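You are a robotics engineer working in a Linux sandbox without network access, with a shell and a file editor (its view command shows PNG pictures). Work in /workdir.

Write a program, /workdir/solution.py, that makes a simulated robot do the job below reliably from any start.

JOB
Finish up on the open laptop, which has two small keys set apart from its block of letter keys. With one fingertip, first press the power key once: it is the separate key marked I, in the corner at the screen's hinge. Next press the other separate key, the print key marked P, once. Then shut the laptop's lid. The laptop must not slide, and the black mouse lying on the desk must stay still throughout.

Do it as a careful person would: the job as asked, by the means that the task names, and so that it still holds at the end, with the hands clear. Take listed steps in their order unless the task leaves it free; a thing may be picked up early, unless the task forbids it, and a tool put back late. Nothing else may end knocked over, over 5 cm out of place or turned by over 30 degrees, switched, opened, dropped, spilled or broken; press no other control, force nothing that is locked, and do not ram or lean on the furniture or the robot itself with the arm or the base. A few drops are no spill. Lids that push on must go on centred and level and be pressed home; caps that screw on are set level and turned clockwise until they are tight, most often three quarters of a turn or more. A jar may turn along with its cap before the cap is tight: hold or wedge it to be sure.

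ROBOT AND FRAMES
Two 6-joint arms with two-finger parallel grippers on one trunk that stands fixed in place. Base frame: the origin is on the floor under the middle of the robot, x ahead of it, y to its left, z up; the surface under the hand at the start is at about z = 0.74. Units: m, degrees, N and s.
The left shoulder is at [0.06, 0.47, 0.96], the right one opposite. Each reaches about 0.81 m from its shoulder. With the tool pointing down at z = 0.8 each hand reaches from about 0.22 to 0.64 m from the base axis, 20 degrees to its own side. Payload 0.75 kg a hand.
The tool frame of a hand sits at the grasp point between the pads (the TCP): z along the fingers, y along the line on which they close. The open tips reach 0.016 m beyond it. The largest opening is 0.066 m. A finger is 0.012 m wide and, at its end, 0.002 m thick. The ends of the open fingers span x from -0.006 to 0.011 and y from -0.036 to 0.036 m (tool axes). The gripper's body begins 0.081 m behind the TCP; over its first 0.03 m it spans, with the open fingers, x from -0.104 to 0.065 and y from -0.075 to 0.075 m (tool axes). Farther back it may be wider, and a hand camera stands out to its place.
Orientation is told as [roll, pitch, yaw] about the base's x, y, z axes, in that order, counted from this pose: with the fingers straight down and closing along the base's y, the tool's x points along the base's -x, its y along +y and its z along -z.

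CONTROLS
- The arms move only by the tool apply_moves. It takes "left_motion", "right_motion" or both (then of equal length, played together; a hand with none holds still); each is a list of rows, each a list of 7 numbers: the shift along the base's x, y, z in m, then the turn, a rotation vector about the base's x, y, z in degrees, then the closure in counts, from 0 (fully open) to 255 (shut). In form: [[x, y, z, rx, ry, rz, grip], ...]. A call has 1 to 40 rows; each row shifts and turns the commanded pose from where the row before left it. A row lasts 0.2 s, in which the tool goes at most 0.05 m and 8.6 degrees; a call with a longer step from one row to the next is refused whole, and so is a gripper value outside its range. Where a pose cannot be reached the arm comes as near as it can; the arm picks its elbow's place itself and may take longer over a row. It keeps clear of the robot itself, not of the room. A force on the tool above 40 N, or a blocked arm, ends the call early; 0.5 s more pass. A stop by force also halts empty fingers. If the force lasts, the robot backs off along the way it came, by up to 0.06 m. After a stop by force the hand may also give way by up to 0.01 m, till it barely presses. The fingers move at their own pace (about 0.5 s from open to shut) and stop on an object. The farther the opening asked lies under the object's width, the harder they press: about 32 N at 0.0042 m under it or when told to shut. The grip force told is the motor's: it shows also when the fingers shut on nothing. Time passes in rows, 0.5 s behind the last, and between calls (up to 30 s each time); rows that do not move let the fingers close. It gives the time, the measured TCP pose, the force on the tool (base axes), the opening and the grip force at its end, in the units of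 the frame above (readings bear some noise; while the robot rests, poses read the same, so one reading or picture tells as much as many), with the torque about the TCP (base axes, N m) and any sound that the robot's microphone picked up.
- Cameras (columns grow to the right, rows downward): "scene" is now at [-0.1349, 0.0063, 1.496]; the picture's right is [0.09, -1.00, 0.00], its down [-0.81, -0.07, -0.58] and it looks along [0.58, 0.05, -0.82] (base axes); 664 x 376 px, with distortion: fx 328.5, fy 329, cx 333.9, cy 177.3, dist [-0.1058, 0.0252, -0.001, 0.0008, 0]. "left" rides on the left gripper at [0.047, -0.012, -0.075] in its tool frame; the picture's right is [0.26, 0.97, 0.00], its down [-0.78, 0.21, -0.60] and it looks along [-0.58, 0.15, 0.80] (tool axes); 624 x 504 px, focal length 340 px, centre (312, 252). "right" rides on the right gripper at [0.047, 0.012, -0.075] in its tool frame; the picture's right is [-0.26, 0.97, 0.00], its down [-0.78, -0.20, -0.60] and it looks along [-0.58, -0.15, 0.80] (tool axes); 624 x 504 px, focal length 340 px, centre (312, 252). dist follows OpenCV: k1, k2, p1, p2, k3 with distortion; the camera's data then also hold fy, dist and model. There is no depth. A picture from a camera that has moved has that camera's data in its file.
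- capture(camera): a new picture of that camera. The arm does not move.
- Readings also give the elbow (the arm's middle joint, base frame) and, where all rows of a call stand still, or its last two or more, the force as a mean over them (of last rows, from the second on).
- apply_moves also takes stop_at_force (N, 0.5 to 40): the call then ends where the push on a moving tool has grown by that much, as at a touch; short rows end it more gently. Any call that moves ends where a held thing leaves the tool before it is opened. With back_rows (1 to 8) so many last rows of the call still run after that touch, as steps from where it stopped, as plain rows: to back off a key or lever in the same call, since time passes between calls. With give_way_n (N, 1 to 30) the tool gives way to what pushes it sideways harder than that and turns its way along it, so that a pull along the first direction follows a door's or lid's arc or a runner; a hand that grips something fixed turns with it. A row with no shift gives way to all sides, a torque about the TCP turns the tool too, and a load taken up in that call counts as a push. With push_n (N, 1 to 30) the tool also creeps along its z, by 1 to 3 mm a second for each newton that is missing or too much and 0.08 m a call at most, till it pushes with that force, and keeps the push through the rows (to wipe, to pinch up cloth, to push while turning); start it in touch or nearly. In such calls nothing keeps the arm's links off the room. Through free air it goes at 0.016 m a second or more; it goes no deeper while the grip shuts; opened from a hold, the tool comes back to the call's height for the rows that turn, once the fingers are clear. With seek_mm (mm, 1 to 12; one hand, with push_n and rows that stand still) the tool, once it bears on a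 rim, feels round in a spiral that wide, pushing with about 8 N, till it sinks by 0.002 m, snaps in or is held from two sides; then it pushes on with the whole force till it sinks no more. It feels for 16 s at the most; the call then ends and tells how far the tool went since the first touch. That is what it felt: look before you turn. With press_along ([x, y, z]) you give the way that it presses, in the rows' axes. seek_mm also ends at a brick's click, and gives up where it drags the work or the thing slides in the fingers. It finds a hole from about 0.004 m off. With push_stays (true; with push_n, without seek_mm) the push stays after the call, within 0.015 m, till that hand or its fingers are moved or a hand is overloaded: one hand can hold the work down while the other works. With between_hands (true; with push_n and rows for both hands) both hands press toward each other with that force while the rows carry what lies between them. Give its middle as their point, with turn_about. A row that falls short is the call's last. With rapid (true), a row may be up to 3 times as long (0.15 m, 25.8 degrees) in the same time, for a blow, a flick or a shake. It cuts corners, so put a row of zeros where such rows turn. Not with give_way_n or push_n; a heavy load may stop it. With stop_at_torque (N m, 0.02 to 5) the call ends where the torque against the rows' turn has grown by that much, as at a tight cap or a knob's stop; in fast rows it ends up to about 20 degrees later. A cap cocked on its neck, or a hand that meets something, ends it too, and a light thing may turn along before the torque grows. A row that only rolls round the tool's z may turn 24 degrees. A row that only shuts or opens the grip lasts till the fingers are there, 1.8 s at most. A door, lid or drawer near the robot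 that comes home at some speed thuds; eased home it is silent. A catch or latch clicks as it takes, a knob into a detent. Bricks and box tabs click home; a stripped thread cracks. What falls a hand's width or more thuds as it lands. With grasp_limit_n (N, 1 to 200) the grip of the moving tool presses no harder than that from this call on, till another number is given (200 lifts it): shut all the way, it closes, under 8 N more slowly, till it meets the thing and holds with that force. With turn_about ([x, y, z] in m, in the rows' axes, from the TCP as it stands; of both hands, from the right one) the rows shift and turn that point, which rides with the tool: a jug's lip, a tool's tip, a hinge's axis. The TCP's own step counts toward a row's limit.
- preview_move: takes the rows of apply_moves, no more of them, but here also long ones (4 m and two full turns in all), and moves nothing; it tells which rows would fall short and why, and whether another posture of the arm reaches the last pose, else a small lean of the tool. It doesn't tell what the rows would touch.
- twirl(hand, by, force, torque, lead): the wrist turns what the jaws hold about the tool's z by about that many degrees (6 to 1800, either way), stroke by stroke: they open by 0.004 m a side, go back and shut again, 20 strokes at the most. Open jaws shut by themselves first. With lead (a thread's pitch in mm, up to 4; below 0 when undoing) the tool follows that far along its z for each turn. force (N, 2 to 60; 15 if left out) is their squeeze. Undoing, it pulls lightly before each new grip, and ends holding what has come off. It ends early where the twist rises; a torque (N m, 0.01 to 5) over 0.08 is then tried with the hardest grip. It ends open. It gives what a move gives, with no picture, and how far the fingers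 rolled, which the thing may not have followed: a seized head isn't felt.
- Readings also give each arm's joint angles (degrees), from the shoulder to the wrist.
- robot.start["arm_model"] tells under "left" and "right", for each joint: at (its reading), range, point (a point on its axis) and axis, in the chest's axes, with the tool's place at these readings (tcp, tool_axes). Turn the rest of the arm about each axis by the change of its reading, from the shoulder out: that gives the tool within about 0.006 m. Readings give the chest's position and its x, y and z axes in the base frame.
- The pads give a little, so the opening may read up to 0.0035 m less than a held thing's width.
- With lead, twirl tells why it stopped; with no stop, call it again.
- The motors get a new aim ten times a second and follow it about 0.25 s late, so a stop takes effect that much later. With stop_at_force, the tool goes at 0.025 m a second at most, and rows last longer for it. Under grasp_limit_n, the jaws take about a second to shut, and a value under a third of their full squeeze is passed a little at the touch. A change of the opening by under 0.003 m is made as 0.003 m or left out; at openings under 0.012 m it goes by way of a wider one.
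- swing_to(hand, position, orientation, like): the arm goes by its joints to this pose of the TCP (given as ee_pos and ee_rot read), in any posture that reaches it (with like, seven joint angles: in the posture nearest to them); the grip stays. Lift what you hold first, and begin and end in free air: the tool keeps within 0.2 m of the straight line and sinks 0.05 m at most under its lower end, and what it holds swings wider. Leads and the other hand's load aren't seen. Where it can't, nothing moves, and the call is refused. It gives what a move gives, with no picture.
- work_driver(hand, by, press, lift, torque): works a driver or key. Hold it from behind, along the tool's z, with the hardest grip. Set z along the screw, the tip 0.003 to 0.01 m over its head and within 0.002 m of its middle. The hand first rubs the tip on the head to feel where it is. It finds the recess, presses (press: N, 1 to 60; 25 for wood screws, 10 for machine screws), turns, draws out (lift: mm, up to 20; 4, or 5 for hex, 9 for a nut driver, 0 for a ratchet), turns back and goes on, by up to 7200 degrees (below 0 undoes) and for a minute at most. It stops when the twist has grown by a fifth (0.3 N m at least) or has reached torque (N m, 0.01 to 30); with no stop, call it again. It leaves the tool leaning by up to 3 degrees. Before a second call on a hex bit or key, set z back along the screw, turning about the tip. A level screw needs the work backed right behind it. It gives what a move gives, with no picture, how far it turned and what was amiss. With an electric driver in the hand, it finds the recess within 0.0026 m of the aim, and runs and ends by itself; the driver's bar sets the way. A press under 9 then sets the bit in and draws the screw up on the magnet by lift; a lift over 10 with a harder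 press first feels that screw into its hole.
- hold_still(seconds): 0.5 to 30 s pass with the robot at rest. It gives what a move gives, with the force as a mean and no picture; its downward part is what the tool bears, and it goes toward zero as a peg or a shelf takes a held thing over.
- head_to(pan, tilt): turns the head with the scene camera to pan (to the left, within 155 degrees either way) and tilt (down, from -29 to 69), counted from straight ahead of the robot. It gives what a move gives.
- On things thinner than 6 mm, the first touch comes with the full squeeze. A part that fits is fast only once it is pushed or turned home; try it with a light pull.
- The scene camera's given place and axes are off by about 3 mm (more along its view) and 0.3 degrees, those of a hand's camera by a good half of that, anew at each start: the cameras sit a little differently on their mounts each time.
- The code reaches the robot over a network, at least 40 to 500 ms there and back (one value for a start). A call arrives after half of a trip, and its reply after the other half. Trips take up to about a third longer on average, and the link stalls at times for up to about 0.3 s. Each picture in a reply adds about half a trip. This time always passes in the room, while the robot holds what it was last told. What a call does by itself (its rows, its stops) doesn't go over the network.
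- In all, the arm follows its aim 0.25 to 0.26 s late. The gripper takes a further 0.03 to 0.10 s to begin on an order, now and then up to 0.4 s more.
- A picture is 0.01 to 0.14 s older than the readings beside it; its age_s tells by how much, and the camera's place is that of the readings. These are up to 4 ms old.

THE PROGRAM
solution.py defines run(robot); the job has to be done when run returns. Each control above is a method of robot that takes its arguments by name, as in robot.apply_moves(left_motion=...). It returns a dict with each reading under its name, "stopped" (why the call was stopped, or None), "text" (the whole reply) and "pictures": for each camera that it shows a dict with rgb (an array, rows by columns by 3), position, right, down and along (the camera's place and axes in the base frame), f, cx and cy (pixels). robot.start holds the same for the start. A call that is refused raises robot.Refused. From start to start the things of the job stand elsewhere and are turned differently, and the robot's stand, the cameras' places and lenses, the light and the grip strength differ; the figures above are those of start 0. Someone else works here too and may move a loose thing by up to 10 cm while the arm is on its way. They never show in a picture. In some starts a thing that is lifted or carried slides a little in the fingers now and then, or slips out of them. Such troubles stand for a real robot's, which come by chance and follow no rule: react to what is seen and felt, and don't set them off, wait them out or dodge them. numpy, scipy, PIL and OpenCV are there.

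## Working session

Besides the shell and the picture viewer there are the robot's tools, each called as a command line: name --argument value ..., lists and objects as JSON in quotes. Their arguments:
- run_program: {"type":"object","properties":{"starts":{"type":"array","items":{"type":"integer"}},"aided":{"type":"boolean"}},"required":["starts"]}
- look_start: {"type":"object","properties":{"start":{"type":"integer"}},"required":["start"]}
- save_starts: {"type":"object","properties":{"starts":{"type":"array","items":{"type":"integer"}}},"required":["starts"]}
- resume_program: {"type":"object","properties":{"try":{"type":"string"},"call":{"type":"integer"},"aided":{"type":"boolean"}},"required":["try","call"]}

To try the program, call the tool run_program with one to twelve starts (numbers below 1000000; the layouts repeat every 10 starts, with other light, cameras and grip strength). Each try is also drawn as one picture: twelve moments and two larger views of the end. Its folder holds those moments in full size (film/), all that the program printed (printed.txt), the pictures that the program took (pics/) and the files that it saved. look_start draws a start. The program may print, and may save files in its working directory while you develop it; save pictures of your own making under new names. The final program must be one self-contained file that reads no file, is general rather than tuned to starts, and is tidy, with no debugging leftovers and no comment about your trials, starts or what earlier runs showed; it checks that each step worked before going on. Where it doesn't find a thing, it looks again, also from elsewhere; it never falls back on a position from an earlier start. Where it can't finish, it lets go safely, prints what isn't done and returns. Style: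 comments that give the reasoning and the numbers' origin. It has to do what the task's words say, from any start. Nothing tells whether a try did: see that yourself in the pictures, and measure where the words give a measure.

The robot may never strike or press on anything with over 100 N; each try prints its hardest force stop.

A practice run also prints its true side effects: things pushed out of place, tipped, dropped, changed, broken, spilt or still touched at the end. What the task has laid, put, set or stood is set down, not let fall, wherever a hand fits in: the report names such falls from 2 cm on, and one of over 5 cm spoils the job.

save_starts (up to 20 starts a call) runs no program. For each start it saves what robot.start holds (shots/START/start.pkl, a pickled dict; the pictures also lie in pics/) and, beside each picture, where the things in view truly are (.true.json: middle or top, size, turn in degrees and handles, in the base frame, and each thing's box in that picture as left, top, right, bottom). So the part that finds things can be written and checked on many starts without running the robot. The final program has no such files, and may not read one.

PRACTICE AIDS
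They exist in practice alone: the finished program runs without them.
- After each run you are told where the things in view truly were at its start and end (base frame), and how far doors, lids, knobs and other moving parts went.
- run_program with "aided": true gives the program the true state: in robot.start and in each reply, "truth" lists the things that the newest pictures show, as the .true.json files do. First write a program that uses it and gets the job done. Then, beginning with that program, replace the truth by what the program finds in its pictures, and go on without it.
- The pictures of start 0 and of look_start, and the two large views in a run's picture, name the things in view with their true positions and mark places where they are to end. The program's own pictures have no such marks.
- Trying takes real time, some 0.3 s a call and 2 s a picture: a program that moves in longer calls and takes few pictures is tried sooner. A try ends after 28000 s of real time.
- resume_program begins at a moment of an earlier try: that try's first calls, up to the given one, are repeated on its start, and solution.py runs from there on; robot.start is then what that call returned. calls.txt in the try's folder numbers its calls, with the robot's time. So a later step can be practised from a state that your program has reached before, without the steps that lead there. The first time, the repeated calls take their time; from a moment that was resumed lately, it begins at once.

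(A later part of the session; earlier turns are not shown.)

run_program --starts '[1,11,21,31,3,13]' --aided true

```text
start 1: the program ran to its end; ended at 92 s after 74 calls; force stops 0; side effects: none; picture: runs/021_start1/film.png
truly, at the start (base frame, m): laptop power key middle [0.472, -0.07, 0.759], slid to -0.0 (shut 0.0, open 0.003); laptop print key middle [0.41, -0.07, 0.759], slid to -0.0 (shut 0.0, open 0.003); laptop lid middle [0.524, 0.08, 0.88], turned to 100.2 degrees (shut 0.0, open 105.0); mouse middle [0.467, -0.17, 0.76], turned 19.0 degrees; desk mat middle [0.38, 0.0, 0.741], turned -90.0 degrees; laptop middle [0.38, 0.08, 0.751], turned -90.0 degrees
truly, at the end (base frame, m): laptop power key middle [0.47, -0.073, 0.759], slid to -0.0 (shut 0.0, open 0.003); laptop print key middle [0.408, -0.073, 0.759], slid to -0.0 (shut 0.0, open 0.003); laptop lid middle [0.533, 0.076, 0.878], turned to 105.0 degrees (shut 0.0, open 105.0); mouse middle [0.464, -0.174, 0.76], turned 18.0 degrees; desk mat middle [0.378, -0.002, 0.741], turned -91.0 degrees; laptop middle [0.379, 0.078, 0.751], turned -91.0 degrees; laptop cord middle [0.513, 0.225, 0.745]; brush water cup middle [0.515, -0.365, 0.781], turned 0.0 degrees; card reader middle [0.72, -0.236, 0.767], turned -90.0 degrees; newspaper middle [0.56, 0.52, 0.896], its own corners [[0.436, 0.712, 0.896], [0.429, 0.332, 0.896], [0.684, 0.328, 0.897], [0.691, 0.708, 0.897]], 100% lying open
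truly, parts that move: laptop power key slides from 0 (shut) to 3 (open) mm: -0 at the start, -0 to -0 on the way, -0 at the end; laptop print key slides from 0 (shut) to 3 (open) mm: -0 at the start, -0 to 3 on the way, -0 at the end; laptop lid turns from 0 (shut) to 105 (open) degrees: 100.2 at the start, 100.2 to 105 on the way, 105 at the end

start 11: the program ran to its end; ended at 114 s after 74 calls; force stops 0; side effects: none; picture: runs/021_start11/film.png
truly, at the start (base frame, m): laptop power key middle [0.472, -0.07, 0.759], slid to -0.0 (shut 0.0, open 0.003); laptop print key middle [0.41, -0.07, 0.759], slid to -0.0 (shut 0.0, open 0.003); laptop lid middle [0.524, 0.08, 0.88], turned to 100.2 degrees (shut 0.0, open 105.0); mouse middle [0.467, -0.17, 0.76], turned 19.0 degrees; desk mat middle [0.38, 0.0, 0.741], turned -90.0 degrees; laptop middle [0.38, 0.08, 0.751], turned -90.0 degrees; laptop cord middle [0.513, 0.225, 0.745]
truly, at the end (base frame, m): laptop power key middle [0.467, -0.075, 0.759], slid to -0.0 (shut 0.0, open 0.003); laptop print key middle [0.405, -0.074, 0.759], slid to -0.0 (shut 0.0, open 0.003); laptop lid middle [0.531, 0.074, 0.878], turned to 105.0 degrees (shut 0.0, open 105.0); mouse middle [0.461, -0.175, 0.76], turned 16.0 degrees; desk mat middle [0.376, -0.003, 0.741], turned -91.0 degrees; laptop middle [0.378, 0.077, 0.751], turned -91.0 degrees; laptop cord middle [0.513, 0.225, 0.745]; brush water cup middle [0.515, -0.365, 0.781], turned 0.0 degrees; card reader middle [0.72, -0.236, 0.767], turned -90.0 degrees; newspaper middle [0.56, 0.52, 0.896], its own corners [[0.436, 0.712, 0.896], [0.429, 0.332, 0.896], [0.684, 0.328, 0.897], [0.691, 0.708, 0.897]], 100% lying open
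truly, parts that move: laptop power key slides from 0 (shut) to 3 (open) mm: -0 at the start, -0 to -0 on the way, -0 at the end; laptop print key slides from 0 (shut) to 3 (open) mm: -0 at the start, -0 to 3 on the way, -0 at the end; laptop lid turns from 0 (shut) to 105 (open) degrees: 100.2 at the start, 100.2 to 105 on the way, 105 at the end

start 21: the program ran to its end; ended at 89 s after 74 calls; force stops 0; side effects: none; picture: runs/021_start21/film.png
truly, at the start (base frame, m): laptop power key middle [0.472, -0.07, 0.759], slid to -0.0 (shut 0.0, open 0.003); laptop print key middle [0.41, -0.07, 0.759], slid to -0.0 (shut 0.0, open 0.003); laptop lid middle [0.524, 0.08, 0.88], turned to 100.2 degrees (shut 0.0, open 105.0); mouse middle [0.467, -0.17, 0.76], turned 19.0 degrees; laptop middle [0.38, 0.08, 0.751], turned -90.0 degrees; desk mat middle [0.38, 0.0, 0.741], turned -90.0 degrees; laptop cord middle [0.513, 0.225, 0.745]
truly, at the end (base frame, m): laptop power key middle [0.466, -0.075, 0.759], slid to -0.0 (shut 0.0, open 0.003); laptop print key middle [0.404, -0.074, 0.759], slid to -0.0 (shut 0.0, open 0.003); laptop lid middle [0.531, 0.073, 0.878], turned to 105.0 degrees (shut 0.0, open 105.0); mouse middle [0.46, -0.177, 0.76], turned 17.0 degrees; desk mat middle [0.376, -0.003, 0.741], turned -91.0 degrees; laptop middle [0.377, 0.077, 0.751], turned -91.0 degrees; laptop cord middle [0.513, 0.225, 0.745]; brush water cup middle [0.515, -0.365, 0.781], turned 0.0 degrees; card reader middle [0.72, -0.236, 0.767], turned -90.0 degrees; newspaper middle [0.56, 0.52, 0.896], its own corners [[0.436, 0.712, 0.896], [0.429, 0.332, 0.896], [0.684, 0.328, 0.897], [0.691, 0.708, 0.897]], 100% lying open
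truly, parts that move: laptop power key slides from 0 (shut) to 3 (open) mm: -0 at the start, -0 to -0 on the way, -0 at the end; laptop print key slides from 0 (shut) to 3 (open) mm: -0 at the start, -0 to 3 on the way, -0 at the end; laptop lid turns from 0 (shut) to 105 (open) degrees: 100.2 at the start, 100.2 to 105 on the way, 105 at the end

start 31: the program ran to its end; ended at 87 s after 75 calls; force stops 1, the hardest at 40 N; side effects: none; picture: runs/021_start31/film.png
truly, at the start (base frame, m): laptop power key middle [0.472, -0.07, 0.759], slid to -0.0 (shut 0.0, open 0.003); laptop print key middle [0.41, -0.07, 0.759], slid to -0.0 (shut 0.0, open 0.003); laptop lid middle [0.524, 0.08, 0.88], turned to 100.2 degrees (shut 0.0, open 105.0); mouse middle [0.467, -0.17, 0.76], turned 19.0 degrees; laptop middle [0.38, 0.08, 0.751], turned -90.0 degrees; desk mat middle [0.38, 0.0, 0.741], turned -90.0 degrees
truly, at the end (base frame, m): laptop power key middle [0.469, -0.073, 0.759], slid to -0.0 (shut 0.0, open 0.003); laptop print key middle [0.407, -0.072, 0.759], slid to -0.0 (shut 0.0, open 0.003); laptop lid middle [0.532, 0.076, 0.878], turned to 105.0 degrees (shut 0.0, open 105.0); mouse middle [0.466, -0.172, 0.76], turned 18.0 degrees; desk mat middle [0.378, -0.002, 0.741], turned -91.0 degrees; laptop middle [0.379, 0.078, 0.751], turned -91.0 degrees; laptop cord middle [0.513, 0.225, 0.745]; brush water cup middle [0.515, -0.365, 0.781], turned 0.0 degrees; card reader middle [0.72, -0.236, 0.767], turned -90.0 degrees; newspaper middle [0.56, 0.52, 0.896], its own corners [[0.436, 0.712, 0.896], [0.429, 0.332, 0.896], [0.684, 0.328, 0.897], [0.691, 0.708, 0.897]], 100% lying open
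truly, parts that move: laptop power key slides from 0 (shut) to 3 (open) mm: -0 at the start, -0 to -0 on the way, -0 at the end; laptop print key slides from 0 (shut) to 3 (open) mm: -0 at the start, -0 to 3 on the way, -0 at the end; laptop lid turns from 0 (shut) to 105 (open) degrees: 100.2 at the start, 100.2 to 105 on the way, 105 at the end

start 3: the program ran to its end; ended at 100 s after 74 calls; force stops 0; side effects: none; picture: runs/021_start3/film.png
truly, at the start (base frame, m): laptop power key middle [0.472, -0.07, 0.759], slid to -0.0 (shut 0.0, open 0.003); laptop print key middle [0.41, -0.07, 0.759], slid to -0.0 (shut 0.0, open 0.003); laptop lid middle [0.524, 0.08, 0.88], turned to 100.1 degrees (shut 0.0, open 105.0); mouse middle [0.319, -0.184, 0.76], turned 131.0 degrees; laptop middle [0.38, 0.08, 0.751], turned -90.0 degrees; desk mat middle [0.38, 0.0, 0.741], turned -90.0 degrees; laptop cord middle [0.513, 0.225, 0.745]
truly, at the end (base frame, m): laptop power key middle [0.469, -0.075, 0.759], slid to -0.0 (shut 0.0, open 0.003); laptop print key middle [0.407, -0.074, 0.759], slid to -0.0 (shut 0.0, open 0.003); laptop lid middle [0.532, 0.074, 0.878], turned to 105.0 degrees (shut 0.0, open 105.0); mouse middle [0.315, -0.188, 0.76], turned 130.0 degrees; desk mat middle [0.377, -0.004, 0.741], turned -91.0 degrees; laptop middle [0.379, 0.076, 0.751], turned -91.0 degrees; laptop cord middle [0.513, 0.225, 0.745]; bank card middle [0.69, -0.12, 0.74], turned 8.0 degrees; card reader five key middle [0.685, -0.23, 0.772], slid to -0.0 (shut 0.0, open 0.003); brush water cup middle [0.515, -0.365, 0.781], turned 0.0 degrees; card reader middle [0.72, -0.236, 0.767], turned -90.0 degrees; newspaper middle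 [0.56, 0.52, 0.896], its own corners [[0.436, 0.712, 0.896], [0.429, 0.332, 0.896], [0.684, 0.328, 0.897], [0.691, 0.708, 0.897]], 100% lying open
truly, parts that move: laptop power key slides from 0 (shut) to 3 (open) mm: -0 at the start, -0 to -0 on the way, -0 at the end; laptop print key slides from 0 (shut) to 3 (open) mm: -0 at the start, -0 to 3 on the way, -0 at the end; laptop lid turns from 0 (shut) to 105 (open) degrees: 100.1 at the start, 100.1 to 105 on the way, 105 at the end; card reader five key slides from 0 (shut) to 3 (open) mm: -0 at the start, -0 to -0 on the way, -0 at the end

start 13: the program ran to its end; ended at 88 s after 74 calls; force stops 0; side effects: none; picture: runs/021_start13/film.png
truly, at the start (base frame, m): laptop power key middle [0.472, -0.07, 0.759], slid to -0.0 (shut 0.0, open 0.003); laptop print key middle [0.41, -0.07, 0.759], slid to -0.0 (shut 0.0, open 0.003); laptop lid middle [0.524, 0.08, 0.88], turned to 100.1 degrees (shut 0.0, open 105.0); mouse middle [0.319, -0.184, 0.76], turned 131.0 degrees; laptop middle [0.38, 0.08, 0.751], turned -90.0 degrees; desk mat middle [0.38, 0.0, 0.741], turned -90.0 degrees; laptop cord middle [0.513, 0.225, 0.745]
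truly, at the end (base frame, m): laptop power key middle [0.469, -0.074, 0.759], slid to -0.0 (shut 0.0, open 0.003); laptop print key middle [0.407, -0.073, 0.759], slid to -0.0 (shut 0.0, open 0.003); laptop lid middle [0.532, 0.075, 0.878], turned to 105.0 degrees (shut 0.0, open 105.0); mouse middle [0.312, -0.187, 0.76], turned 131.0 degrees; desk mat middle [0.378, -0.003, 0.741], turned -91.0 degrees; laptop middle [0.379, 0.077, 0.751], turned -91.0 degrees; laptop cord middle [0.513, 0.225, 0.745]; card reader four key middle [0.685, -0.214, 0.772], slid to -0.0 (shut 0.0, open 0.003); card reader five key middle [0.685, -0.23, 0.772], slid to -0.0 (shut 0.0, open 0.003); brush water cup middle [0.515, -0.365, 0.781], turned 0.0 degrees; card reader one key middle [0.702, -0.214, 0.775], slid to -0.0 (shut 0.0, open 0.003); card reader six key middle [0.685, -0.247, 0.772], slid to -0.0 (shut 0.0, open 0.003); card reader two key middle [0.702, -0.23, 0.775], slid to -0.0 (shut 0.0, open 0.003); card reader three key middle [0.702, -0.247, 0.775], slid to -0.0 (shut 0.0, open 0.003); card reader middle [0.72, -0.236, 0.767], turned -90.0 degrees; newspaper middle [0.56, 0.52, 0.896], its own corners [[0.436, 0.712, 0.896], [0.429, 0.332, 0.896], [0.684, 0.328, 0.897], [0.691, 0.708, 0.897]], 100% lying open
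truly, parts that move: laptop power key slides from 0 (shut) to 3 (open) mm: -0 at the start, -0 to -0 on the way, -0 at the end; laptop print key slides from 0 (shut) to 3 (open) mm: -0 at the start, -0 to 3 on the way, -0 at the end; laptop lid turns from 0 (shut) to 105 (open) degrees: 100.1 at the start, 100.1 to 105 on the way, 105 at the end; card reader four key slides from 0 (shut) to 3 (open) mm: -0 at the start, -0 to -0 on the way, -0 at the end; card reader five key slides from 0 (shut) to 3 (open) mm: -0 at the start, -0 to -0 on the way, -0 at the end; card reader one key slides from 0 (shut) to 3 (open) mm: -0 at the start, -0 to -0 on the way, -0 at the end; card reader six key slides from 0 (shut) to 3 (open) mm: -0 at the start, -0 to -0 on the way, -0 at the end; card reader two key slides from 0 (shut) to 3 (open) mm: -0 at the start, -0 to -0 on the way, -0 at the end
```

```bash
cd /workdir; grep -h '^RES' runs/021_*/notes.txt
```

```text
RES A {'n': 24, 'multi': 0, 'up': 0, 'miss': 0} dlid 0.37 n=12 111111111111111111111111 at [-0.1 -0.2 -5.8] 3.00 mouse [0.464, -0.174, 0.76]
RES shutvert {'n': 24, 'multi': 14, 'up': 0, 'miss': 0} dlid 0.36 n=12 212221212121112112221222 at [-4.3 -1.1 -5.6] 3.00 mouse [0.461, -0.175, 0.76]
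RES shut_left {'n': 24, 'multi': 2, 'up': 0, 'miss': 0} dlid 0.35 n=11 112111111111112111111111 at [-0.8 -4.3 -5.7] 3.00 mouse [0.312, -0.187, 0.76]
RES pitch+15 {'n': 24, 'multi': 2, 'up': 0, 'miss': 0} dlid 0.39 n=11 111111111111111111111221 at [ 0.4 -0.8 -5.1] 3.00 mouse [0.46, -0.177, 0.76]
RES pitch-38 {'n': 24, 'multi': 2, 'up': 0, 'miss': 0} dlid 0.73 n=6 111111111112211111111111 at [ 1.5 -0.2 -5.5] 3.00 mouse [0.315, -0.188, 0.76]
RES roll30 {'n': 23, 'multi': 1, 'up': 0, 'miss': 0} dlid 0.53 n=8 11111111111112111STOP111111 at [ 1.3  0.5 -4.7] 3.00 mouse [0.466, -0.172, 0.76]
```

```bash
cd /workdir && cat dev/main.py
```

```text
"""Press a laptop's power key, then its print key, then shut its lid.

Poses are 4x4 matrices.  The laptop's frame has its origin in the middle of the
deck, x toward the hinge, y to the user's left and z up.
"""
import cv2
import numpy as np
from numpy.linalg import inv, norm
from scipy.ndimage import map_coordinates
from scipy.optimize import least_squares
from scipy.spatial import cKDTree
from scipy.spatial.transform import Rotation

DECK_Z = 0.759
HALF_DEPTH, HALF_WIDTH = 0.122, 0.172
HINGE = np.array([0.119, 0.0, 0.005])
LID_LENGTH, LID_BACK = 0.240, 0.0075
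POWER_KEY = np.array([0.092, -0.150, 0.003])
PRINT_KEY = np.array([0.0303, -0.150, 0.003])
LETTERS = [[0.0733 - 0.022 * row, 0.1486 - 0.0045 * row - 0.0234 * col, -0.001]
           for row, count in enumerate((10, 9, 9, 7)) for col in range(count)]
GLYPHS = np.array(LETTERS + [POWER_KEY, PRINT_KEY])

FINGER = np.array([[10.5, 50.0, -5.0], [8.1, 33.9, 16.6], [-2.2, 33.6, 15.8], [-10.6, 36.1, -5.0]]) / 1000
FINGERTIP = np.array([-0.001, 0.0345, 0.016])
FINGERS_DOWN = np.diag([-1.0, 1.0, -1.0])
UP = np.array([0.0, 0.0, 1.0])
PUSH_RADIUS = 0.205


class Trouble(Exception):
    """A step did not work and cannot be put right."""


class LostSight(Exception):
    """The laptop is not where it was last seen."""


# ---------------------------------------------------------------- geometry

def pose(rotation=np.eye(3), position=(0, 0, 0)):
    matrix = np.eye(4)
    matrix[:3, :3], matrix[:3, 3] = rotation, position
    return matrix


def turn(axes, degrees):
    return Rotation.from_euler(axes, degrees, degrees=True).as_matrix()


def spin(vector):
    return Rotation.from_rotvec(vector).as_matrix()


def carry(frame, points):
    return np.asarray(points, float) @ frame[:3, :3].T + frame[:3, 3]


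def shifted(frame, shift):
    return pose(frame[:3, :3], frame[:3, 3] + shift)


def placed(rotation, point, where):
    """The pose of that rotation which puts the tool's `point` at `where`."""
    return pose(rotation, where - rotation @ point)


def on_lid(angle, radius, y=0.0, behind=LID_BACK):
    """A point of the lid's back, in the laptop's frame; angle 0 is shut."""
    c, s = np.cos(np.radians(angle)), np.sin(np.radians(angle))
    return HINGE + [behind * s - radius * c, y, behind * c + radius * s]


# ---------------------------------------------------------------- pictures

def camera_pose(picture):
    axes = np.array([picture["right"], picture["down"], picture["along"]]).T
    return pose(Rotation.from_matrix(axes).as_matrix(), picture["position"])


def project(picture, camera, points):
    local = carry(inv(camera), points)
    depth = np.maximum(local[..., 2], 1e-3)
    x, y = np.clip(local[..., 0] / depth, -2, 2), np.clip(local[..., 1] / depth, -2, 2)
    k1, k2, p1, p2, k3 = picture.get("dist", (0,) * 5)
    r2 = x * x + y * y
    k = 1 + r2 * (k1 + r2 * (k2 + r2 * k3))
    u = x * k + 2 * p1 * x * y + p2 * (r2 + 2 * x * x)
    v = y * k + 2 * p2 * x * y + p1 * (r2 + 2 * y * y)
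    return np.stack([picture["f"] * u + picture["cx"] - 0.5,
                     picture.get("fy", picture["f"]) * v + picture["cy"] - 0.5], -1)


def plan_view(picture, camera, image, xs, ys):
    x, y = np.meshgrid(xs, ys, indexing="ij")
    pixels = project(picture, camera, np.stack([x, y, 0 * x], -1)).astype(np.float32)
    return cv2.remap(image.astype(np.float32), pixels[..., 0], pixels[..., 1], cv2.INTER_LINEAR)


def brightness(picture):
    return np.log(picture["rgb"].max(2).astype(np.float32) + 20)


def sample(image, pixels):
    return map_coordinates(image, [pixels[..., 1], pixels[..., 0]], order=1, cval=np.nan)


def search_desk(picture, around, span, yaws, cell):
    xs = np.arange(-HALF_DEPTH - 0.03, HALF_DEPTH - 0.005, cell)
    ys = np.arange(-HALF_WIDTH - 0.02, HALF_WIDTH + 0.02, cell)
    x, y = np.meshgrid(xs, ys, indexing="ij")

    def detail(image):
        return cv2.GaussianBlur(image, (0, 0), 0.002 / cell) - cv2.GaussianBlur(image, (0, 0), 0.009 / cell)

    outside = np.maximum(-HALF_DEPTH - 0.007 - x, abs(y) - HALF_WIDTH)
    slab = np.clip(outside / cell + 0.5, 0, 1).astype(np.float32)
    dots = sum(np.exp(-((x - gx) ** 2 + (y - gy) ** 2) / (2 * 0.004 ** 2)) for gx, gy, _ in GLYPHS)
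    (top, bottom), (left, right) = np.searchsorted(xs, [-0.01, 0.09]), np.searchsorted(ys, [-0.16, 0.16])
    dots = detail(dots.astype(np.float32))[top:bottom, left:right]

    n = int(span / cell)
    wide_x, wide_y = (v[0] + cell * np.arange(-n, len(v) + n) for v in (xs, ys))
    image, found = brightness(picture), []
    for yaw in yaws:
        frame = pose(turn("z", yaw), around)
        plan = plan_view(picture, inv(frame) @ camera_pose(picture), image, wide_x, wide_y)
        block = detail(plan)[top:bottom + 2 * n, left:right + 2 * n]
        score = (cv2.matchTemplate(plan, slab, cv2.TM_CCOEFF_NORMED)
                 + cv2.matchTemplate(block, dots, cv2.TM_CCOEFF_NORMED)) / 2
        row, col = np.unravel_index(score.argmax(), score.shape)
        found.append((score.max(), yaw, frame @ pose(position=[(row - n) * cell, (col - n) * cell, 0])))
    return max(found, key=lambda entry: entry[0])


def open_laptop_in(picture):
    _, yaw, frame = search_desk(picture, [0.42, 0.0, DECK_Z], 0.35, range(-45, 46, 3), 0.004)
    score, _, frame = search_desk(picture, frame[:3, 3], 0.012, yaw + np.arange(-2.5, 2.6, 0.5), 0.001)
    note('scene', score, frame[:3, 3], yaw)
    return frame if score > 0.65 else None


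def lid_angle_in(picture, camera, angles, ys, clear=None, signed=True):
    image = brightness(picture)
    if clear is not None:
        image[~clear] = np.nan
    scores = []
    for angle in angles:
        edge, beyond, within = (project(picture, camera, [on_lid(a, r, y) for y in ys])
                                for a, r in ((angle, LID_LENGTH), (angle + 1, LID_LENGTH), (angle, 0.0)))
        along = (edge[-1] - edge[0]) / norm(edge[-1] - edge[0])
        across = np.array([along[1], -along[0]])
        across *= 1.5 * np.sign(across @ (beyond - edge).mean(0))
        step = sample(image, edge + across) - sample(image, edge - across)
        scores.append(np.nan_to_num(np.clip(step, -0.6, 0.6)).mean())
    return angles[np.argmax(scores)], max(scores)


def finger_outlines(picture, mount):
    return [project(picture, mount, FINGER * [1, side, 1]) for side in (-1, 1)]


def clear_of_fingers(picture, mount):
    mask = np.zeros(picture["rgb"].shape[:2], np.uint8)
    for upper, a, b, lower in finger_outlines(picture, mount):
        corners = np.array([a + 20 * (upper - a), a, b, b + 20 * (lower - b)]).astype(np.int32)
        cv2.fillPoly(mask, [corners], 1)
    return cv2.dilate(mask, np.ones((7, 7), np.uint8)) == 0


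def fit_mount(pictures, mount):
    picture = pictures[0]
    image = cv2.GaussianBlur(np.max([p["rgb"].max(2) for p in pictures], 0).astype(np.float32), (0, 0), 1.0)
    points, outward = [], []
    for side, outline in zip((-1, 1), finger_outlines(picture, mount)):
        corners = FINGER * [1, side, 1]
        for i in range(3):
            along = (outline[i + 1] - outline[i]) / norm(outline[i + 1] - outline[i])
            points += list(np.linspace(corners[i], corners[i + 1], 14)[2:-2])
            outward += [side * np.array([-along[1], along[0]])] * 10
    for span, count, width in ((0.009, 19, 3.0), (0.001, 11, 1.0)):
        shifts = np.stack(np.meshgrid(*[np.linspace(-span, span, count)] * 3), -1).reshape(-1, 1, 3)
        pixels, across = project(picture, mount, points - shifts), width * np.array(outward)
        contrast = (sample(image, pixels + across) - sample(image, pixels - across)).mean(1)
        mount = shifted(mount, shifts[contrast.argmax(), 0])
        note('mount', shifts[contrast.argmax(), 0] * 1e3, contrast.max())
    return mount


def find_marks(picture, camera, clear, margin):
    cell = 0.0005
    xs = np.arange(-0.01 - margin, 0.105 + margin, cell)
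    ys = np.arange(-0.165 - margin, 0.165 + margin, cell)
    grey = plan_view(picture, camera, picture["rgb"].mean(2), xs, ys)
    seen = plan_view(picture, camera, clear, xs, ys) > 0.99
    if not seen.any():
        return np.empty((0, 3))
    grey = cv2.GaussianBlur(np.where(seen, grey, np.median(grey[seen])), (0, 0), 0.8)
    seen = cv2.erode(seen.astype(np.uint8), np.ones((3, 3), np.uint8)) > 0
    ground = cv2.blur(cv2.morphologyEx(grey, cv2.MORPH_OPEN, np.ones((17, 17), np.uint8)), (5, 5))
    lift = (grey - ground) / (ground + 15)
    _, labels, boxes, _ = cv2.connectedComponentsWithStats((lift > 0.3).astype(np.uint8))
    marks = []
    for label, (col, row, width, height, area) in enumerate(boxes):
        box = np.s_[row:row + height, col:col + width]
        if label == 0 or not (8 <= height <= 32 and width <= 32 and area >= 12):
            continue
        mark = np.where(labels[box] == label, lift[box], 0)
        if mark.max() < 0.5 or not seen[box][mark > 0].all():
            continue
        rows, cols = np.nonzero(mark > 0.5 * np.percentile(mark[mark > 0], 90))
        marks.append([xs[row] + cell * (rows.min() + rows.max()) / 2,
                      ys[col] + cell * (cols.min() + cols.max()) / 2, 0.0])
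    return np.array(marks).reshape(-1, 3)


def pair_glyphs(picture, camera, pixels, gate):
    gap, nearest = cKDTree(pixels).query(project(picture, camera, GLYPHS))
    glyphs = np.nonzero(gap * abs(carry(inv(camera), GLYPHS)[:, 2]) / picture["f"] < gate)[0]
    return glyphs, pixels[nearest[glyphs]]


def fit_camera(picture, start, points, pixels, stiffness):
    def moved(v):
        return pose(spin(v[:3]) @ start[:3, :3], start[:3, 3] + v[3:])

    def misses(v):
        return np.r_[(project(picture, moved(v), points) - pixels).ravel(), stiffness * v[:3]]

    return moved(least_squares(misses, np.zeros(6), loss="soft_l1", x_scale=[1, 1, 1, 0.15, 0.15, 0.15]).x)


def settle_camera(picture, camera, pixels, stiffness):
    fitted = camera
    for gate in (0.008, 0.005, 0.002):
        glyphs, seen = pair_glyphs(picture, fitted, pixels, gate)
        if len(glyphs) < 4:
            return camera, glyphs[:0]
        fitted = fit_camera(picture, camera, GLYPHS[glyphs], seen, stiffness)
    return fitted, pair_glyphs(picture, fitted, pixels, 0.0015)[0]


def glyphs_in_view(picture, camera, clear):
    corners = GLYPHS[:, None] + 0.007 * np.array([[1, 1, 0], [1, -1, 0], [-1, 1, 0], [-1, -1, 0]])
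    return sample(clear.astype(float), project(picture, camera, corners)).min(1) > 0.99


def locate_camera(picture, guess, clear, reach):
    marks = find_marks(picture, guess, clear, reach)
    if len(marks) < 4:
        note('few marks', len(marks))
        return None
    tree, trials = cKDTree(marks[:, :2]), []
    for yaw in range(-9, 10, 3) if reach > 0.03 else [0]:
        model = (GLYPHS @ turn("z", yaw).T)[:, :2]
        shifts = (marks[:, None, :2] - model).reshape(-1, 2)
        shifts = shifts[norm(shifts, axis=1) < reach]
        scores = np.exp(-(tree.query(model + shifts[:, None])[0] / 0.005) ** 2).sum(1)
        trials += [(score, yaw, shift) for score, shift in zip(scores, shifts)]
    pixels, tried, fits = project(picture, guess, marks), [], [(None, [])]
    for _, yaw, shift in sorted(trials, key=lambda trial: -trial[0]):
        if len(tried) < 6 and all(norm(shift - other) > 0.012 for other in tried):
            tried.append(shift)
            start = inv(pose(turn("z", yaw), [*shift, 0])) @ guess
            fits.append(settle_camera(picture, start, pixels, 10 if reach > 0.03 else 60))
    camera, glyphs = max(fits, key=lambda fit: len(fit[1]))
    if len(glyphs) < (20 if reach > 0.03 else 4):
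        note('no fit', len(marks), len(glyphs))
        return None
    in_view = glyphs_in_view(picture, camera, clear)
    matched = np.isin(np.arange(len(GLYPHS)), glyphs)
    note('fit', len(marks), len(glyphs), (matched & in_view).sum(), 'of', in_view.sum(), matched[-2:] * 1, in_view[-2:] * 1)
    keys_agree = matched[-2:].any() or not (reach > 0.03 or in_view[-2:].any())
    return camera if keys_agree and (matched & in_view).sum() >= 0.7 * in_view.sum() else None


def screen_glow(picture, camera):
    image = brightness(picture)
    screen = [on_lid(100, r, y, 0.0) for r in np.linspace(0.025, 0.06, 8) for y in np.linspace(-0.14, 0.0, 20)]
    deck = [[0.1, y, 0.0] for y in np.linspace(-0.13, 0.0, 20)]
    screen, deck = (np.nanmedian(sample(image, project(picture, camera, p))) for p in (screen, deck))
    return screen - deck


# ---------------------------------------------------------------- the arms

class Hand:
    def __init__(self, robot, side):
        self.robot, self.side = robot, side
        self.sign = 1 if side == "left" else -1
        self.model = robot.start["arm_model"][side]
        self.shoulder = np.add(self.model["point"][1], robot.start["chest position"])
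        self.reading = robot.start
        self.aim = self.measured()
        self.mount = inv(self.measured()) @ camera_pose(robot.start["pictures"][side])
        self.clicks = 0
        self.grip = 0

    def measured(self):
        rotation = turn("xyz", self.reading[f"{self.side}_ee_rot"]) @ FINGERS_DOWN
        return pose(rotation, self.reading[f"{self.side}_ee_pos"])

    def picture(self):
        reply = self.robot.capture(camera=self.side)
        self.clicks += reply["text"].count("click")
        return reply["pictures"][self.side]

    def move(self, *poses, step=0.03):
        rows = []
        for target in poses:
            shift = target[:3, 3] - self.aim[:3, 3]
            twist = Rotation.from_matrix(target[:3, :3] @ self.aim[:3, :3].T).as_rotvec(degrees=True)
            count = max(1, int(np.ceil(max(norm(shift) / step, norm(twist) / 7.5))))
            rows += [[*(shift / count).tolist(), *(twist / count).tolist(), self.grip]] * count
            self.aim = target
        for first in range(0, len(rows), 40):
            self.reading = self.robot.apply_moves(**{f"{self.side}_motion": rows[first:first + 40]})
            self.clicks += self.reading["text"].count("click")
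            if self.reading["stopped"]:
                self.aim = self.measured()
                raise Trouble(f"the {self.side} arm was stopped: {self.reading['stopped']}")

    def shoulder_axis(self):
        swivel = self.reading[f"{self.side}_joint angles"][0] - self.model["at"][0]
        return spin(np.radians(swivel) * np.array(self.model["axis"][0])) @ self.model["axis"][1]

    def nod_direction(self):
        way = np.cross(self.shoulder_axis(), carry(self.aim, FINGERTIP) - self.shoulder)
        return way / way[2]

    def nod(self, rise, step):
        axis = self.shoulder_axis()
        angle = rise / np.cross(axis, carry(self.aim, FINGERTIP) - self.shoulder)[2]
        count = int(np.ceil(abs(rise) / step))
        self.move(*(placed(spin(axis * angle * (i + 1) / count), self.shoulder, self.shoulder) @ self.aim
                    for i in range(count)))

    def reaches(self, tool):
        _, shoulder, _, elbow, _, wrist, _ = np.array(self.model["point"])
        centre = carry(tool, [0, 0, -norm(wrist - self.model["tcp"])])
        return norm(centre - self.shoulder) < 0.96 * (norm(elbow - shoulder) + norm(wrist - elbow))

    def park_pose(self, yaw=0):
        return pose(turn("z", yaw) @ FINGERS_DOWN, self.shoulder + [0.18, -0.16 * self.sign, 0.16])

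    def park(self):
        yaw = Rotation.from_matrix(self.aim[:3, :3] @ FINGERS_DOWN).as_euler("zyx", degrees=True)[0]
        yaw = (yaw + 135) % 360 - 135 if self.side == "right" else yaw
        raised = shifted(self.aim, UP * max(0.0, 1.08 - self.aim[2, 3]))
        self.move(raised, self.park_pose(yaw / 2), self.park_pose())


# ---------------------------------------------------------------- the job

def scene_picture(robot):
    return robot.capture(camera="scene")["pictures"]["scene"]


def find_laptop(robot):
    for head in (None, (0, 48), (25, 48), (-25, 48), (0, 35)):
        if head:
            robot.head_to(pan=head[0], tilt=head[1])
        laptop = open_laptop_in(scene_picture(robot))
        if laptop is not None:
            return laptop
    raise Trouble("no open laptop is in sight")


PRESS_TURN = turn("xyz", [12, -25, 12]) @ turn("z", 180) @ FINGERS_DOWN


class KeyPresser:
    def __init__(self, hand):
        self.hand = hand
        self.to_laptop = None
        self.laptop = None

    def tool(self):
        return self.to_laptop @ self.read_camera @ inv(self.true_mount)

    def tip(self):
        return carry(self.tool(), FINGERTIP)

    def look(self, reach=0.018):
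        picture = self.hand.picture()
        self.read_camera = camera_pose(picture)
        clear = clear_of_fingers(picture, self.true_mount)
        before = self.tip()
        camera = self.to_laptop @ self.read_camera
        if before[2] > 0.03 or glyphs_in_view(picture, camera, clear).sum() >= 6:
            camera = locate_camera(picture, camera, clear, reach)
        if camera is None:
            raise LostSight
        self.to_laptop = camera @ inv(self.read_camera)
        self.glow = screen_glow(picture, camera) if self.tip()[0] > 0.07 else 0
        note('tip', self.tip() * 1e3, 'change', (self.tip() - before) * 1e3, 'glow', self.glow,
             'rot', Rotation.from_matrix(self.tool()[:3, :3] @ PRESS_TURN.T).as_rotvec(degrees=True), 'F', self.hand.reading['right_wrist_force'])

    def steer(self, target):
        self.hand.move(shifted(self.hand.aim, self.laptop[:3, :3] @ (target - self.tip())), step=0.015)
        self.look()

    def approach(self):
        hand = self.hand
        self.laptop = find_laptop(hand.robot)
        self.to_laptop = inv(self.laptop)
        pictures = [hand.picture()]
        for yaw in (45, 90, 135):
            hand.move(hand.park_pose(yaw))
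            pictures.append(hand.picture())
        hand.move(self.laptop @ placed(PRESS_TURN, FINGERTIP, POWER_KEY + [-0.07, 0.0, 0.27]))
        self.true_mount = fit_mount(pictures + [hand.picture()], hand.mount)
        self.look(0.07)
        hand.move(hand.aim @ inv(self.tool()) @ placed(PRESS_TURN, FINGERTIP, POWER_KEY + [-0.04, 0.0, 0.14]))
        self.look(0.07)

    def press(self, key, depth=0.009, step=0.003):
        hand = self.hand
        self.steer(key + [-0.012, 0, 0.075])
        for height in (0.045, 0.028, 0.018):
            slant = self.laptop[:3, :3].T @ hand.nod_direction()
            self.steer(key + [0, 0, height] + slant * [1, 1, 0] * 0.018)
        hand.nod(key[2] + 0.004 - self.tip()[2], 0.003)
        self.look()
        note('AIM', (self.tip() - key - slant * (self.tip() - key)[2]) * 1e3, (self.tip() - key)[2] * 1e3)
        clicks = hand.clicks
        hand.nod(key[2] - depth - self.tip()[2], step)
        for more in range(8):
            self.look()
            note('DOWN', (self.tip() - key) * 1e3)
            if hand.clicks > clicks:
                break
            hand.nod(-0.002, 0.003)
        note('clicks down', hand.clicks - clicks, 'more', more)
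        hand.nod(0.05, 0.0126)
        self.look()
        note('clicks all', hand.clicks - clicks)
        hand.move(shifted(hand.aim, UP * 0.08))
        self.look()


def lid_tool(hand, laptop, lean):
    toward = (laptop[:3, :3].T @ (carry(laptop, HINGE) - hand.shoulder))
    axis = np.cross(toward, UP)
    return laptop[:3, :3] @ spin(axis / norm(axis) * np.radians(lean)) @ turn("z", -90 * hand.sign) @ FINGERS_DOWN


def shut_lid(robot, hands):
    laptop, lid = find_laptop(robot), 100
    hand = min(hands, key=lambda h: norm(h.shoulder - carry(laptop, HINGE)))
    tip = FINGERTIP * [1, hand.sign, 1]

    def tool(angle, lean, y, radius=PUSH_RADIUS, behind=LID_BACK):
        return placed(lid_tool(hand, laptop, lean), tip, carry(laptop, on_lid(angle, radius, y, behind)))

    def entry(lean, y):
        rotation = lid_tool(hand, laptop, lean)
        edge = carry(laptop, on_lid(lid, LID_LENGTH, y))
        return placed(rotation, tip * [1, 0.4, 1] - [0, 0, 0.035], edge)

    choices = [(lean, hand.sign * y) for lean in (10, 15, 20, 25, 30) for y in (0.04, 0.07, 0.10)]
    lean, y = next((c for c in choices if hand.reaches(shifted(entry(*c), UP * 0.04))), choices[-1])
    note('lean', lean, y)

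    def above(height):
        return entry(lean, y) @ pose(position=[0, 0, -height])

    hand.move(shifted(above(0.11), laptop[:3, :3] @ [-0.12, 0, 0]), above(0.11), above(0.07))
    picture = hand.picture()
    seen, score = lid_angle_in(picture, inv(laptop) @ camera_pose(picture), np.arange(lid - 8, lid + 8, 0.1),
                               y - hand.sign * np.linspace(-0.03, 0.12, 60), clear_of_fingers(picture, hand.mount))
    note('lid from hand', seen, score, 'lag', (hand.measured()[:3, 3] - hand.aim[:3, 3]) * 1e3)
    lid = seen
    lag = hand.measured()[:3, 3] - hand.aim[:3, 3]
    hand.move(shifted(above(0.05), -lag), shifted(above(0), -lag), step=0.012)
    hand.picture()
    start = carry(inv(laptop) @ hand.aim, tip) - HINGE
    start = np.degrees(np.arctan2(start[2], -start[0])) - 2
    note('start', start, 'lag', (hand.measured()[:3, 3] - hand.aim[:3, 3]) * 1e3)
    for chunk in np.array_split(np.arange(start - 2, 4, -2.0), 6):
        hand.move(*(tool(a, lean * np.clip((a - 20) / 70, 0, 1), y) for a in chunk), step=0.02)
        scene_picture(robot)
        t = carry(inv(laptop) @ hand.measured(), tip) - HINGE
        note('arc', chunk[-1], 'r', norm(t[[0, 2]]) * 1e3, np.degrees(np.arctan2(t[2], -t[0])), 'lag', (hand.measured()[:3, 3] - hand.aim[:3, 3]) * 1e3, hand.reading[f"{hand.side}_wrist_force"])
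    for _ in range(20):
        before = hand.measured()[2, 3]
        hand.move(shifted(hand.aim, -0.003 * UP), step=0.001)
        force = hand.reading[f"{hand.side}_wrist_force"][2]
        scene_picture(robot)
        note('home', (before - hand.measured()[2, 3]) * 1e3, force, (carry(inv(laptop) @ hand.measured(), tip)[2] - HINGE[2] - LID_BACK) * 1e3)
        if before - hand.measured()[2, 3] < 0.001 and force > 8:
            break
    hand.park()
    scene_picture(robot)


def run(robot):
    hands = left, right = Hand(robot, "left"), Hand(robot, "right")
    for hand in hands:
        hand.park()
    presser = KeyPresser(right)
    presser.approach()
    presser.press(POWER_KEY)
    presser.press(PRINT_KEY)
    right.park()
    shut_lid(robot, hands)
```

```bash
cd /workdir && cat dev/wrap.py && cat dev/exp21.py && cat dev/v.py && cat dev/mk.py && cat dev/n.sh && cat dev/sheet.py && ls runs | tail -30
```

```text
# ---- development wrapper
import pickle
np.set_printoptions(precision=1, suppress=True, linewidth=170)
NOTES = []
def note(*a):
    NOTES.append(' '.join(f'{x:.2f}' if isinstance(x, (float, np.floating)) else str(x) for x in a))
class Spy:
    def __init__(s, r):
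        s.r = r; s.start = r.start; s.Refused = r.Refused; s.log = []; s.last = r.start
    def __getattr__(s, n):
        def call(**k):
            rep = getattr(s.r, n)(**k)
            heard = [l for l in rep['text'].split('\n') if l.startswith('heard')]
            if heard: note('   ', heard[0], 'call', len(s.log))
            if 'time' in rep: s.last = rep
            if n == 'capture':
                rep['reading'] = {a: b for a, b in s.last.items() if a not in ('pictures', 'truth')}
                s.log.append((k['camera'], rep))
                if 'truth' in rep:
                    T = {t['name']: t for t in rep['truth']}
                    g = lambda n, k: T.get(n, {}).get(k)
                    note(f"  #{len(s.log)-1} {k['camera']} keys", 1e3*(g('laptop power key', 'now') or 0), 1e3*(g('laptop print key', 'now') or 0), 'lid', g('laptop lid', 'now'), g('laptop', 'centre'), g('mouse', 'centre'))
            return rep
        return call
_run = run
def run(robot):
    spy = Spy(robot)
    try: _run(spy)
    finally:
        pickle.dump(spy.log, open('log.pkl', 'wb')); open('notes.txt', 'w').write('\n'.join(NOTES) + '\n')

import json
def run(robot):
    global FINGERTIP
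    hands = left, right = Hand(robot, "left"), Hand(robot, "right")
    for hand in hands:
        hand.park()
    P = KeyPresser(right); hand = right
    P.approach()
    def feel(): P.read_camera = hand.measured() @ hand.mount
    P.feel = feel
    def steer(t, rot=None):
        target = shifted(hand.aim if rot is None else placed(rot, FINGERTIP, carry(hand.aim, FINGERTIP)), P.laptop[:3, :3] @ (t - P.tip()))
        hand.move(target, step=0.015); feel()
    def truth():
        T = {t['name']: t for t in robot.log[-1][1]['truth']}
        return T.get('laptop lid', {}).get('now'), T.get('mouse', {}).get('centre')
    out = []; c00 = 0; VARIANTS = PLAN[STARTS.index(round(robot.start['right_ee_pos'][0] + 3 * robot.start['left_ee_pos'][1], 4))]
    base = hand.aim[:3, :3] @ PRESS_TURN.T
    rng = np.random.default_rng(int(robot.start['right_ee_pos'][0] * 1e4))
    OPEN_TIP = FINGERTIP.copy()
    for rnd in range(ROUNDS):
      for vi in range(len(VARIANTS)):
        name, stroke, opt = VARIANTS[vi]
        key = POWER_KEY if opt.get('key') == 'I' or (opt.get('key') == 'both' and rnd % 2) else PRINT_KEY
        rot = base @ turn("xyz", opt.get('rot', [12, -25, 12])) @ turn("z", 180) @ FINGERS_DOWN
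        grip = opt.get('grip', 0)
        tip = (OPEN_TIP - [0, 0.033 * grip / 255, 0]) * [1, opt.get('finger', 1), 1] + [opt.get('dx', 0), 0, 0]
        FINGERTIP = OPEN_TIP; hand.grip = 0
        steer(key + [0, 0, 0.08], rot)
        FINGERTIP = tip
        steer(key + [0, 0, 0.055]); steer(key + [0, 0, 0.035])
        try: P.look()
        except LostSight: print('lost', name)
        lid, mouse = truth(); robot.log[:] = robot.log[-1:]
        hand.grip = grip
        steer(key + [0, 0, 0.028])
        slant = P.laptop[:3, :3].T @ hand.nod_direction()
        for h in (0.022, 0.018): steer(key + [0, 0, h] + slant * [1, 1, 0] * 0.021)
        hand.nod(key[2] + 0.002 - P.tip()[2], 0.004); feel()
        nm = 'laptop power key' if key is POWER_KEY else 'laptop print key'
        def T(n=nm, k='now', d=np.nan): return {t['name']: t for t in hand.reading.get('truth', [])}.get(n, {}).get(k, d)
        def swing(heights):
            axis = hand.shoulder_axis(); start = hand.aim
            per = 1 / np.cross(axis, carry(start, FINGERTIP) - hand.shoulder)[2]
            hand.move(*(placed(spin(axis * per * h), hand.shoulder, hand.shoulder) @ start for h in heights), step=0.0499); feel()
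        log = []; st = [T('laptop lid'), hand.clicks]; n = dict(n=0, multi=0, up=0, miss=0); dl = []
        swing([0.014, 0.028, 0.018, 0.009, 0.0]); st[1] = hand.clicks
        for k in range(opt.get('count', 24)):
            c0, l0 = hand.clicks, T('laptop lid'); a0 = hand.aim
            gap = (P.tip() - key)[2] + 0.003
            try:
                stroke(swing, gap)
                for _ in range(3):
                    if hand.clicks == c0: swing([-0.003])
                c1, deep, where = hand.clicks, T(), (P.tip() - key) * 1e3
                sunk = carry(a0, FINGERTIP)[2] - carry(hand.aim, FINGERTIP)[2]; back = sunk + 0.005 - gap
                swing([0.035, 0.055, back + 0.016, back + 0.006, back])
            except Trouble:
                log.append('STOP'); hand.aim = hand.measured(); swing([0.03, 0.05, 0.03, 0.015]); continue
            n['n'] += 1; n['multi'] += hand.clicks - c0 > 1; n['up'] += hand.clicks > c1; n['miss'] += hand.clicks == c0
            if T('laptop lid') < 104.85: dl.append(T('laptop lid') - l0)
            log.append(f"{c1 - c0}{'u' * (hand.clicks - c1)}")
        note('RES', name, n, 'dlid %.2f n=%d' % (np.mean(dl) if dl else -1, len(dl)), ''.join(log), 'at', where, deep * 1e3, 'mouse', T('mouse', 'centre'))
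        hand.nod(0.06, 0.02); feel()
    hand.move(shifted(hand.aim, UP * 0.1))
ROUNDS = 1
def q(over): return lambda swing, gap: swing([-gap - over])
PLAN = [[('A', q(0.007), {})], [('shutvert', q(0.007), dict(rot=[0,0,0], grip=255, dx=0.003))], [('pitch+15', q(0.007), dict(rot=[12,15,12], dx=0.006))],
  [('roll30', q(0.007), dict(rot=[30,-15,5]))], [('pitch-38', q(0.007), dict(rot=[10,-38,5]))], [('shut_left', q(0.007), dict(rot=[-15,-25,0], grip=255, finger=-1))]]
import pickle,sys
st=[int(a) for a in sys.argv[2].split(',')]
ids=[]
for s in st:
    d=pickle.load(open(f'shots/{s}/start.pkl','rb'));ids.append(round(d['right_ee_pos'][0]+3*d['left_ee_pos'][1],4))
assert len(set(ids))==len(ids),ids
open('solution.py','w').write(open('dev/main.py').read()+open(sys.argv[1]).read()+f'STARTS={ids}\n'+open('dev/v.py').read()+open('dev/wrap.py').read())
for d in "$@"; do echo "== $d"; paste -sd'|' $d/notes.txt | sed 's/|  #/\n#/g' | sed 's/ \[0\.[0-9, .-]*\] \[0\.[0-9, .-]*\]//; s/ None \[0\.[0-9, .-]*\]//'; done
import pickle,sys,cv2,numpy as np
def sheet(ims,cols=3,gamma=.6,out='/workdir/dev/t.png',scale=1):
    H=max(i.shape[0] for i in ims);W=max(i.shape[1] for i in ims)
    o=np.zeros((H*((len(ims)+cols-1)//cols),W*cols,3),np.uint8)
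    for k,i in enumerate(ims):
        i=(255*(i/255.)**gamma).astype(np.uint8)[...,::-1].copy()
        cv2.putText(i,str(k),(5,22),0,.8,(0,255,255),2)
        o[k//cols*H:k//cols*H+i.shape[0],k%cols*W:k%cols*W+i.shape[1]]=i
    if scale!=1:o=cv2.resize(o,None,fx=scale,fy=scale,interpolation=cv2.INTER_AREA)
    cv2.imwrite(out,o)
if __name__=='__main__':
    L=pickle.load(open(sys.argv[1]+'/log.pkl','rb'))
    idx=[int(a) for a in sys.argv[2].split(',')] if len(sys.argv)>2 else range(len(L))
    sheet([list(L[i][1]['pictures'].values())[0]['rgb'] for i in idx],scale=float(sys.argv[3]) if len(sys.argv)>3 else 1)
006_start4
006_start8
007_start1
007_start2
008_start2
009_start0
010_start4
011_start1
011_start4
012_start1
012_start4
013_start1
013_start3
013_start4
014_start1
014_start3
015_start1
015_start4
016_start1
016_start4
017_start1
018_start1
019_start1
020_start1
021_start1
021_start11
021_start13
021_start21
021_start3
021_start31
```

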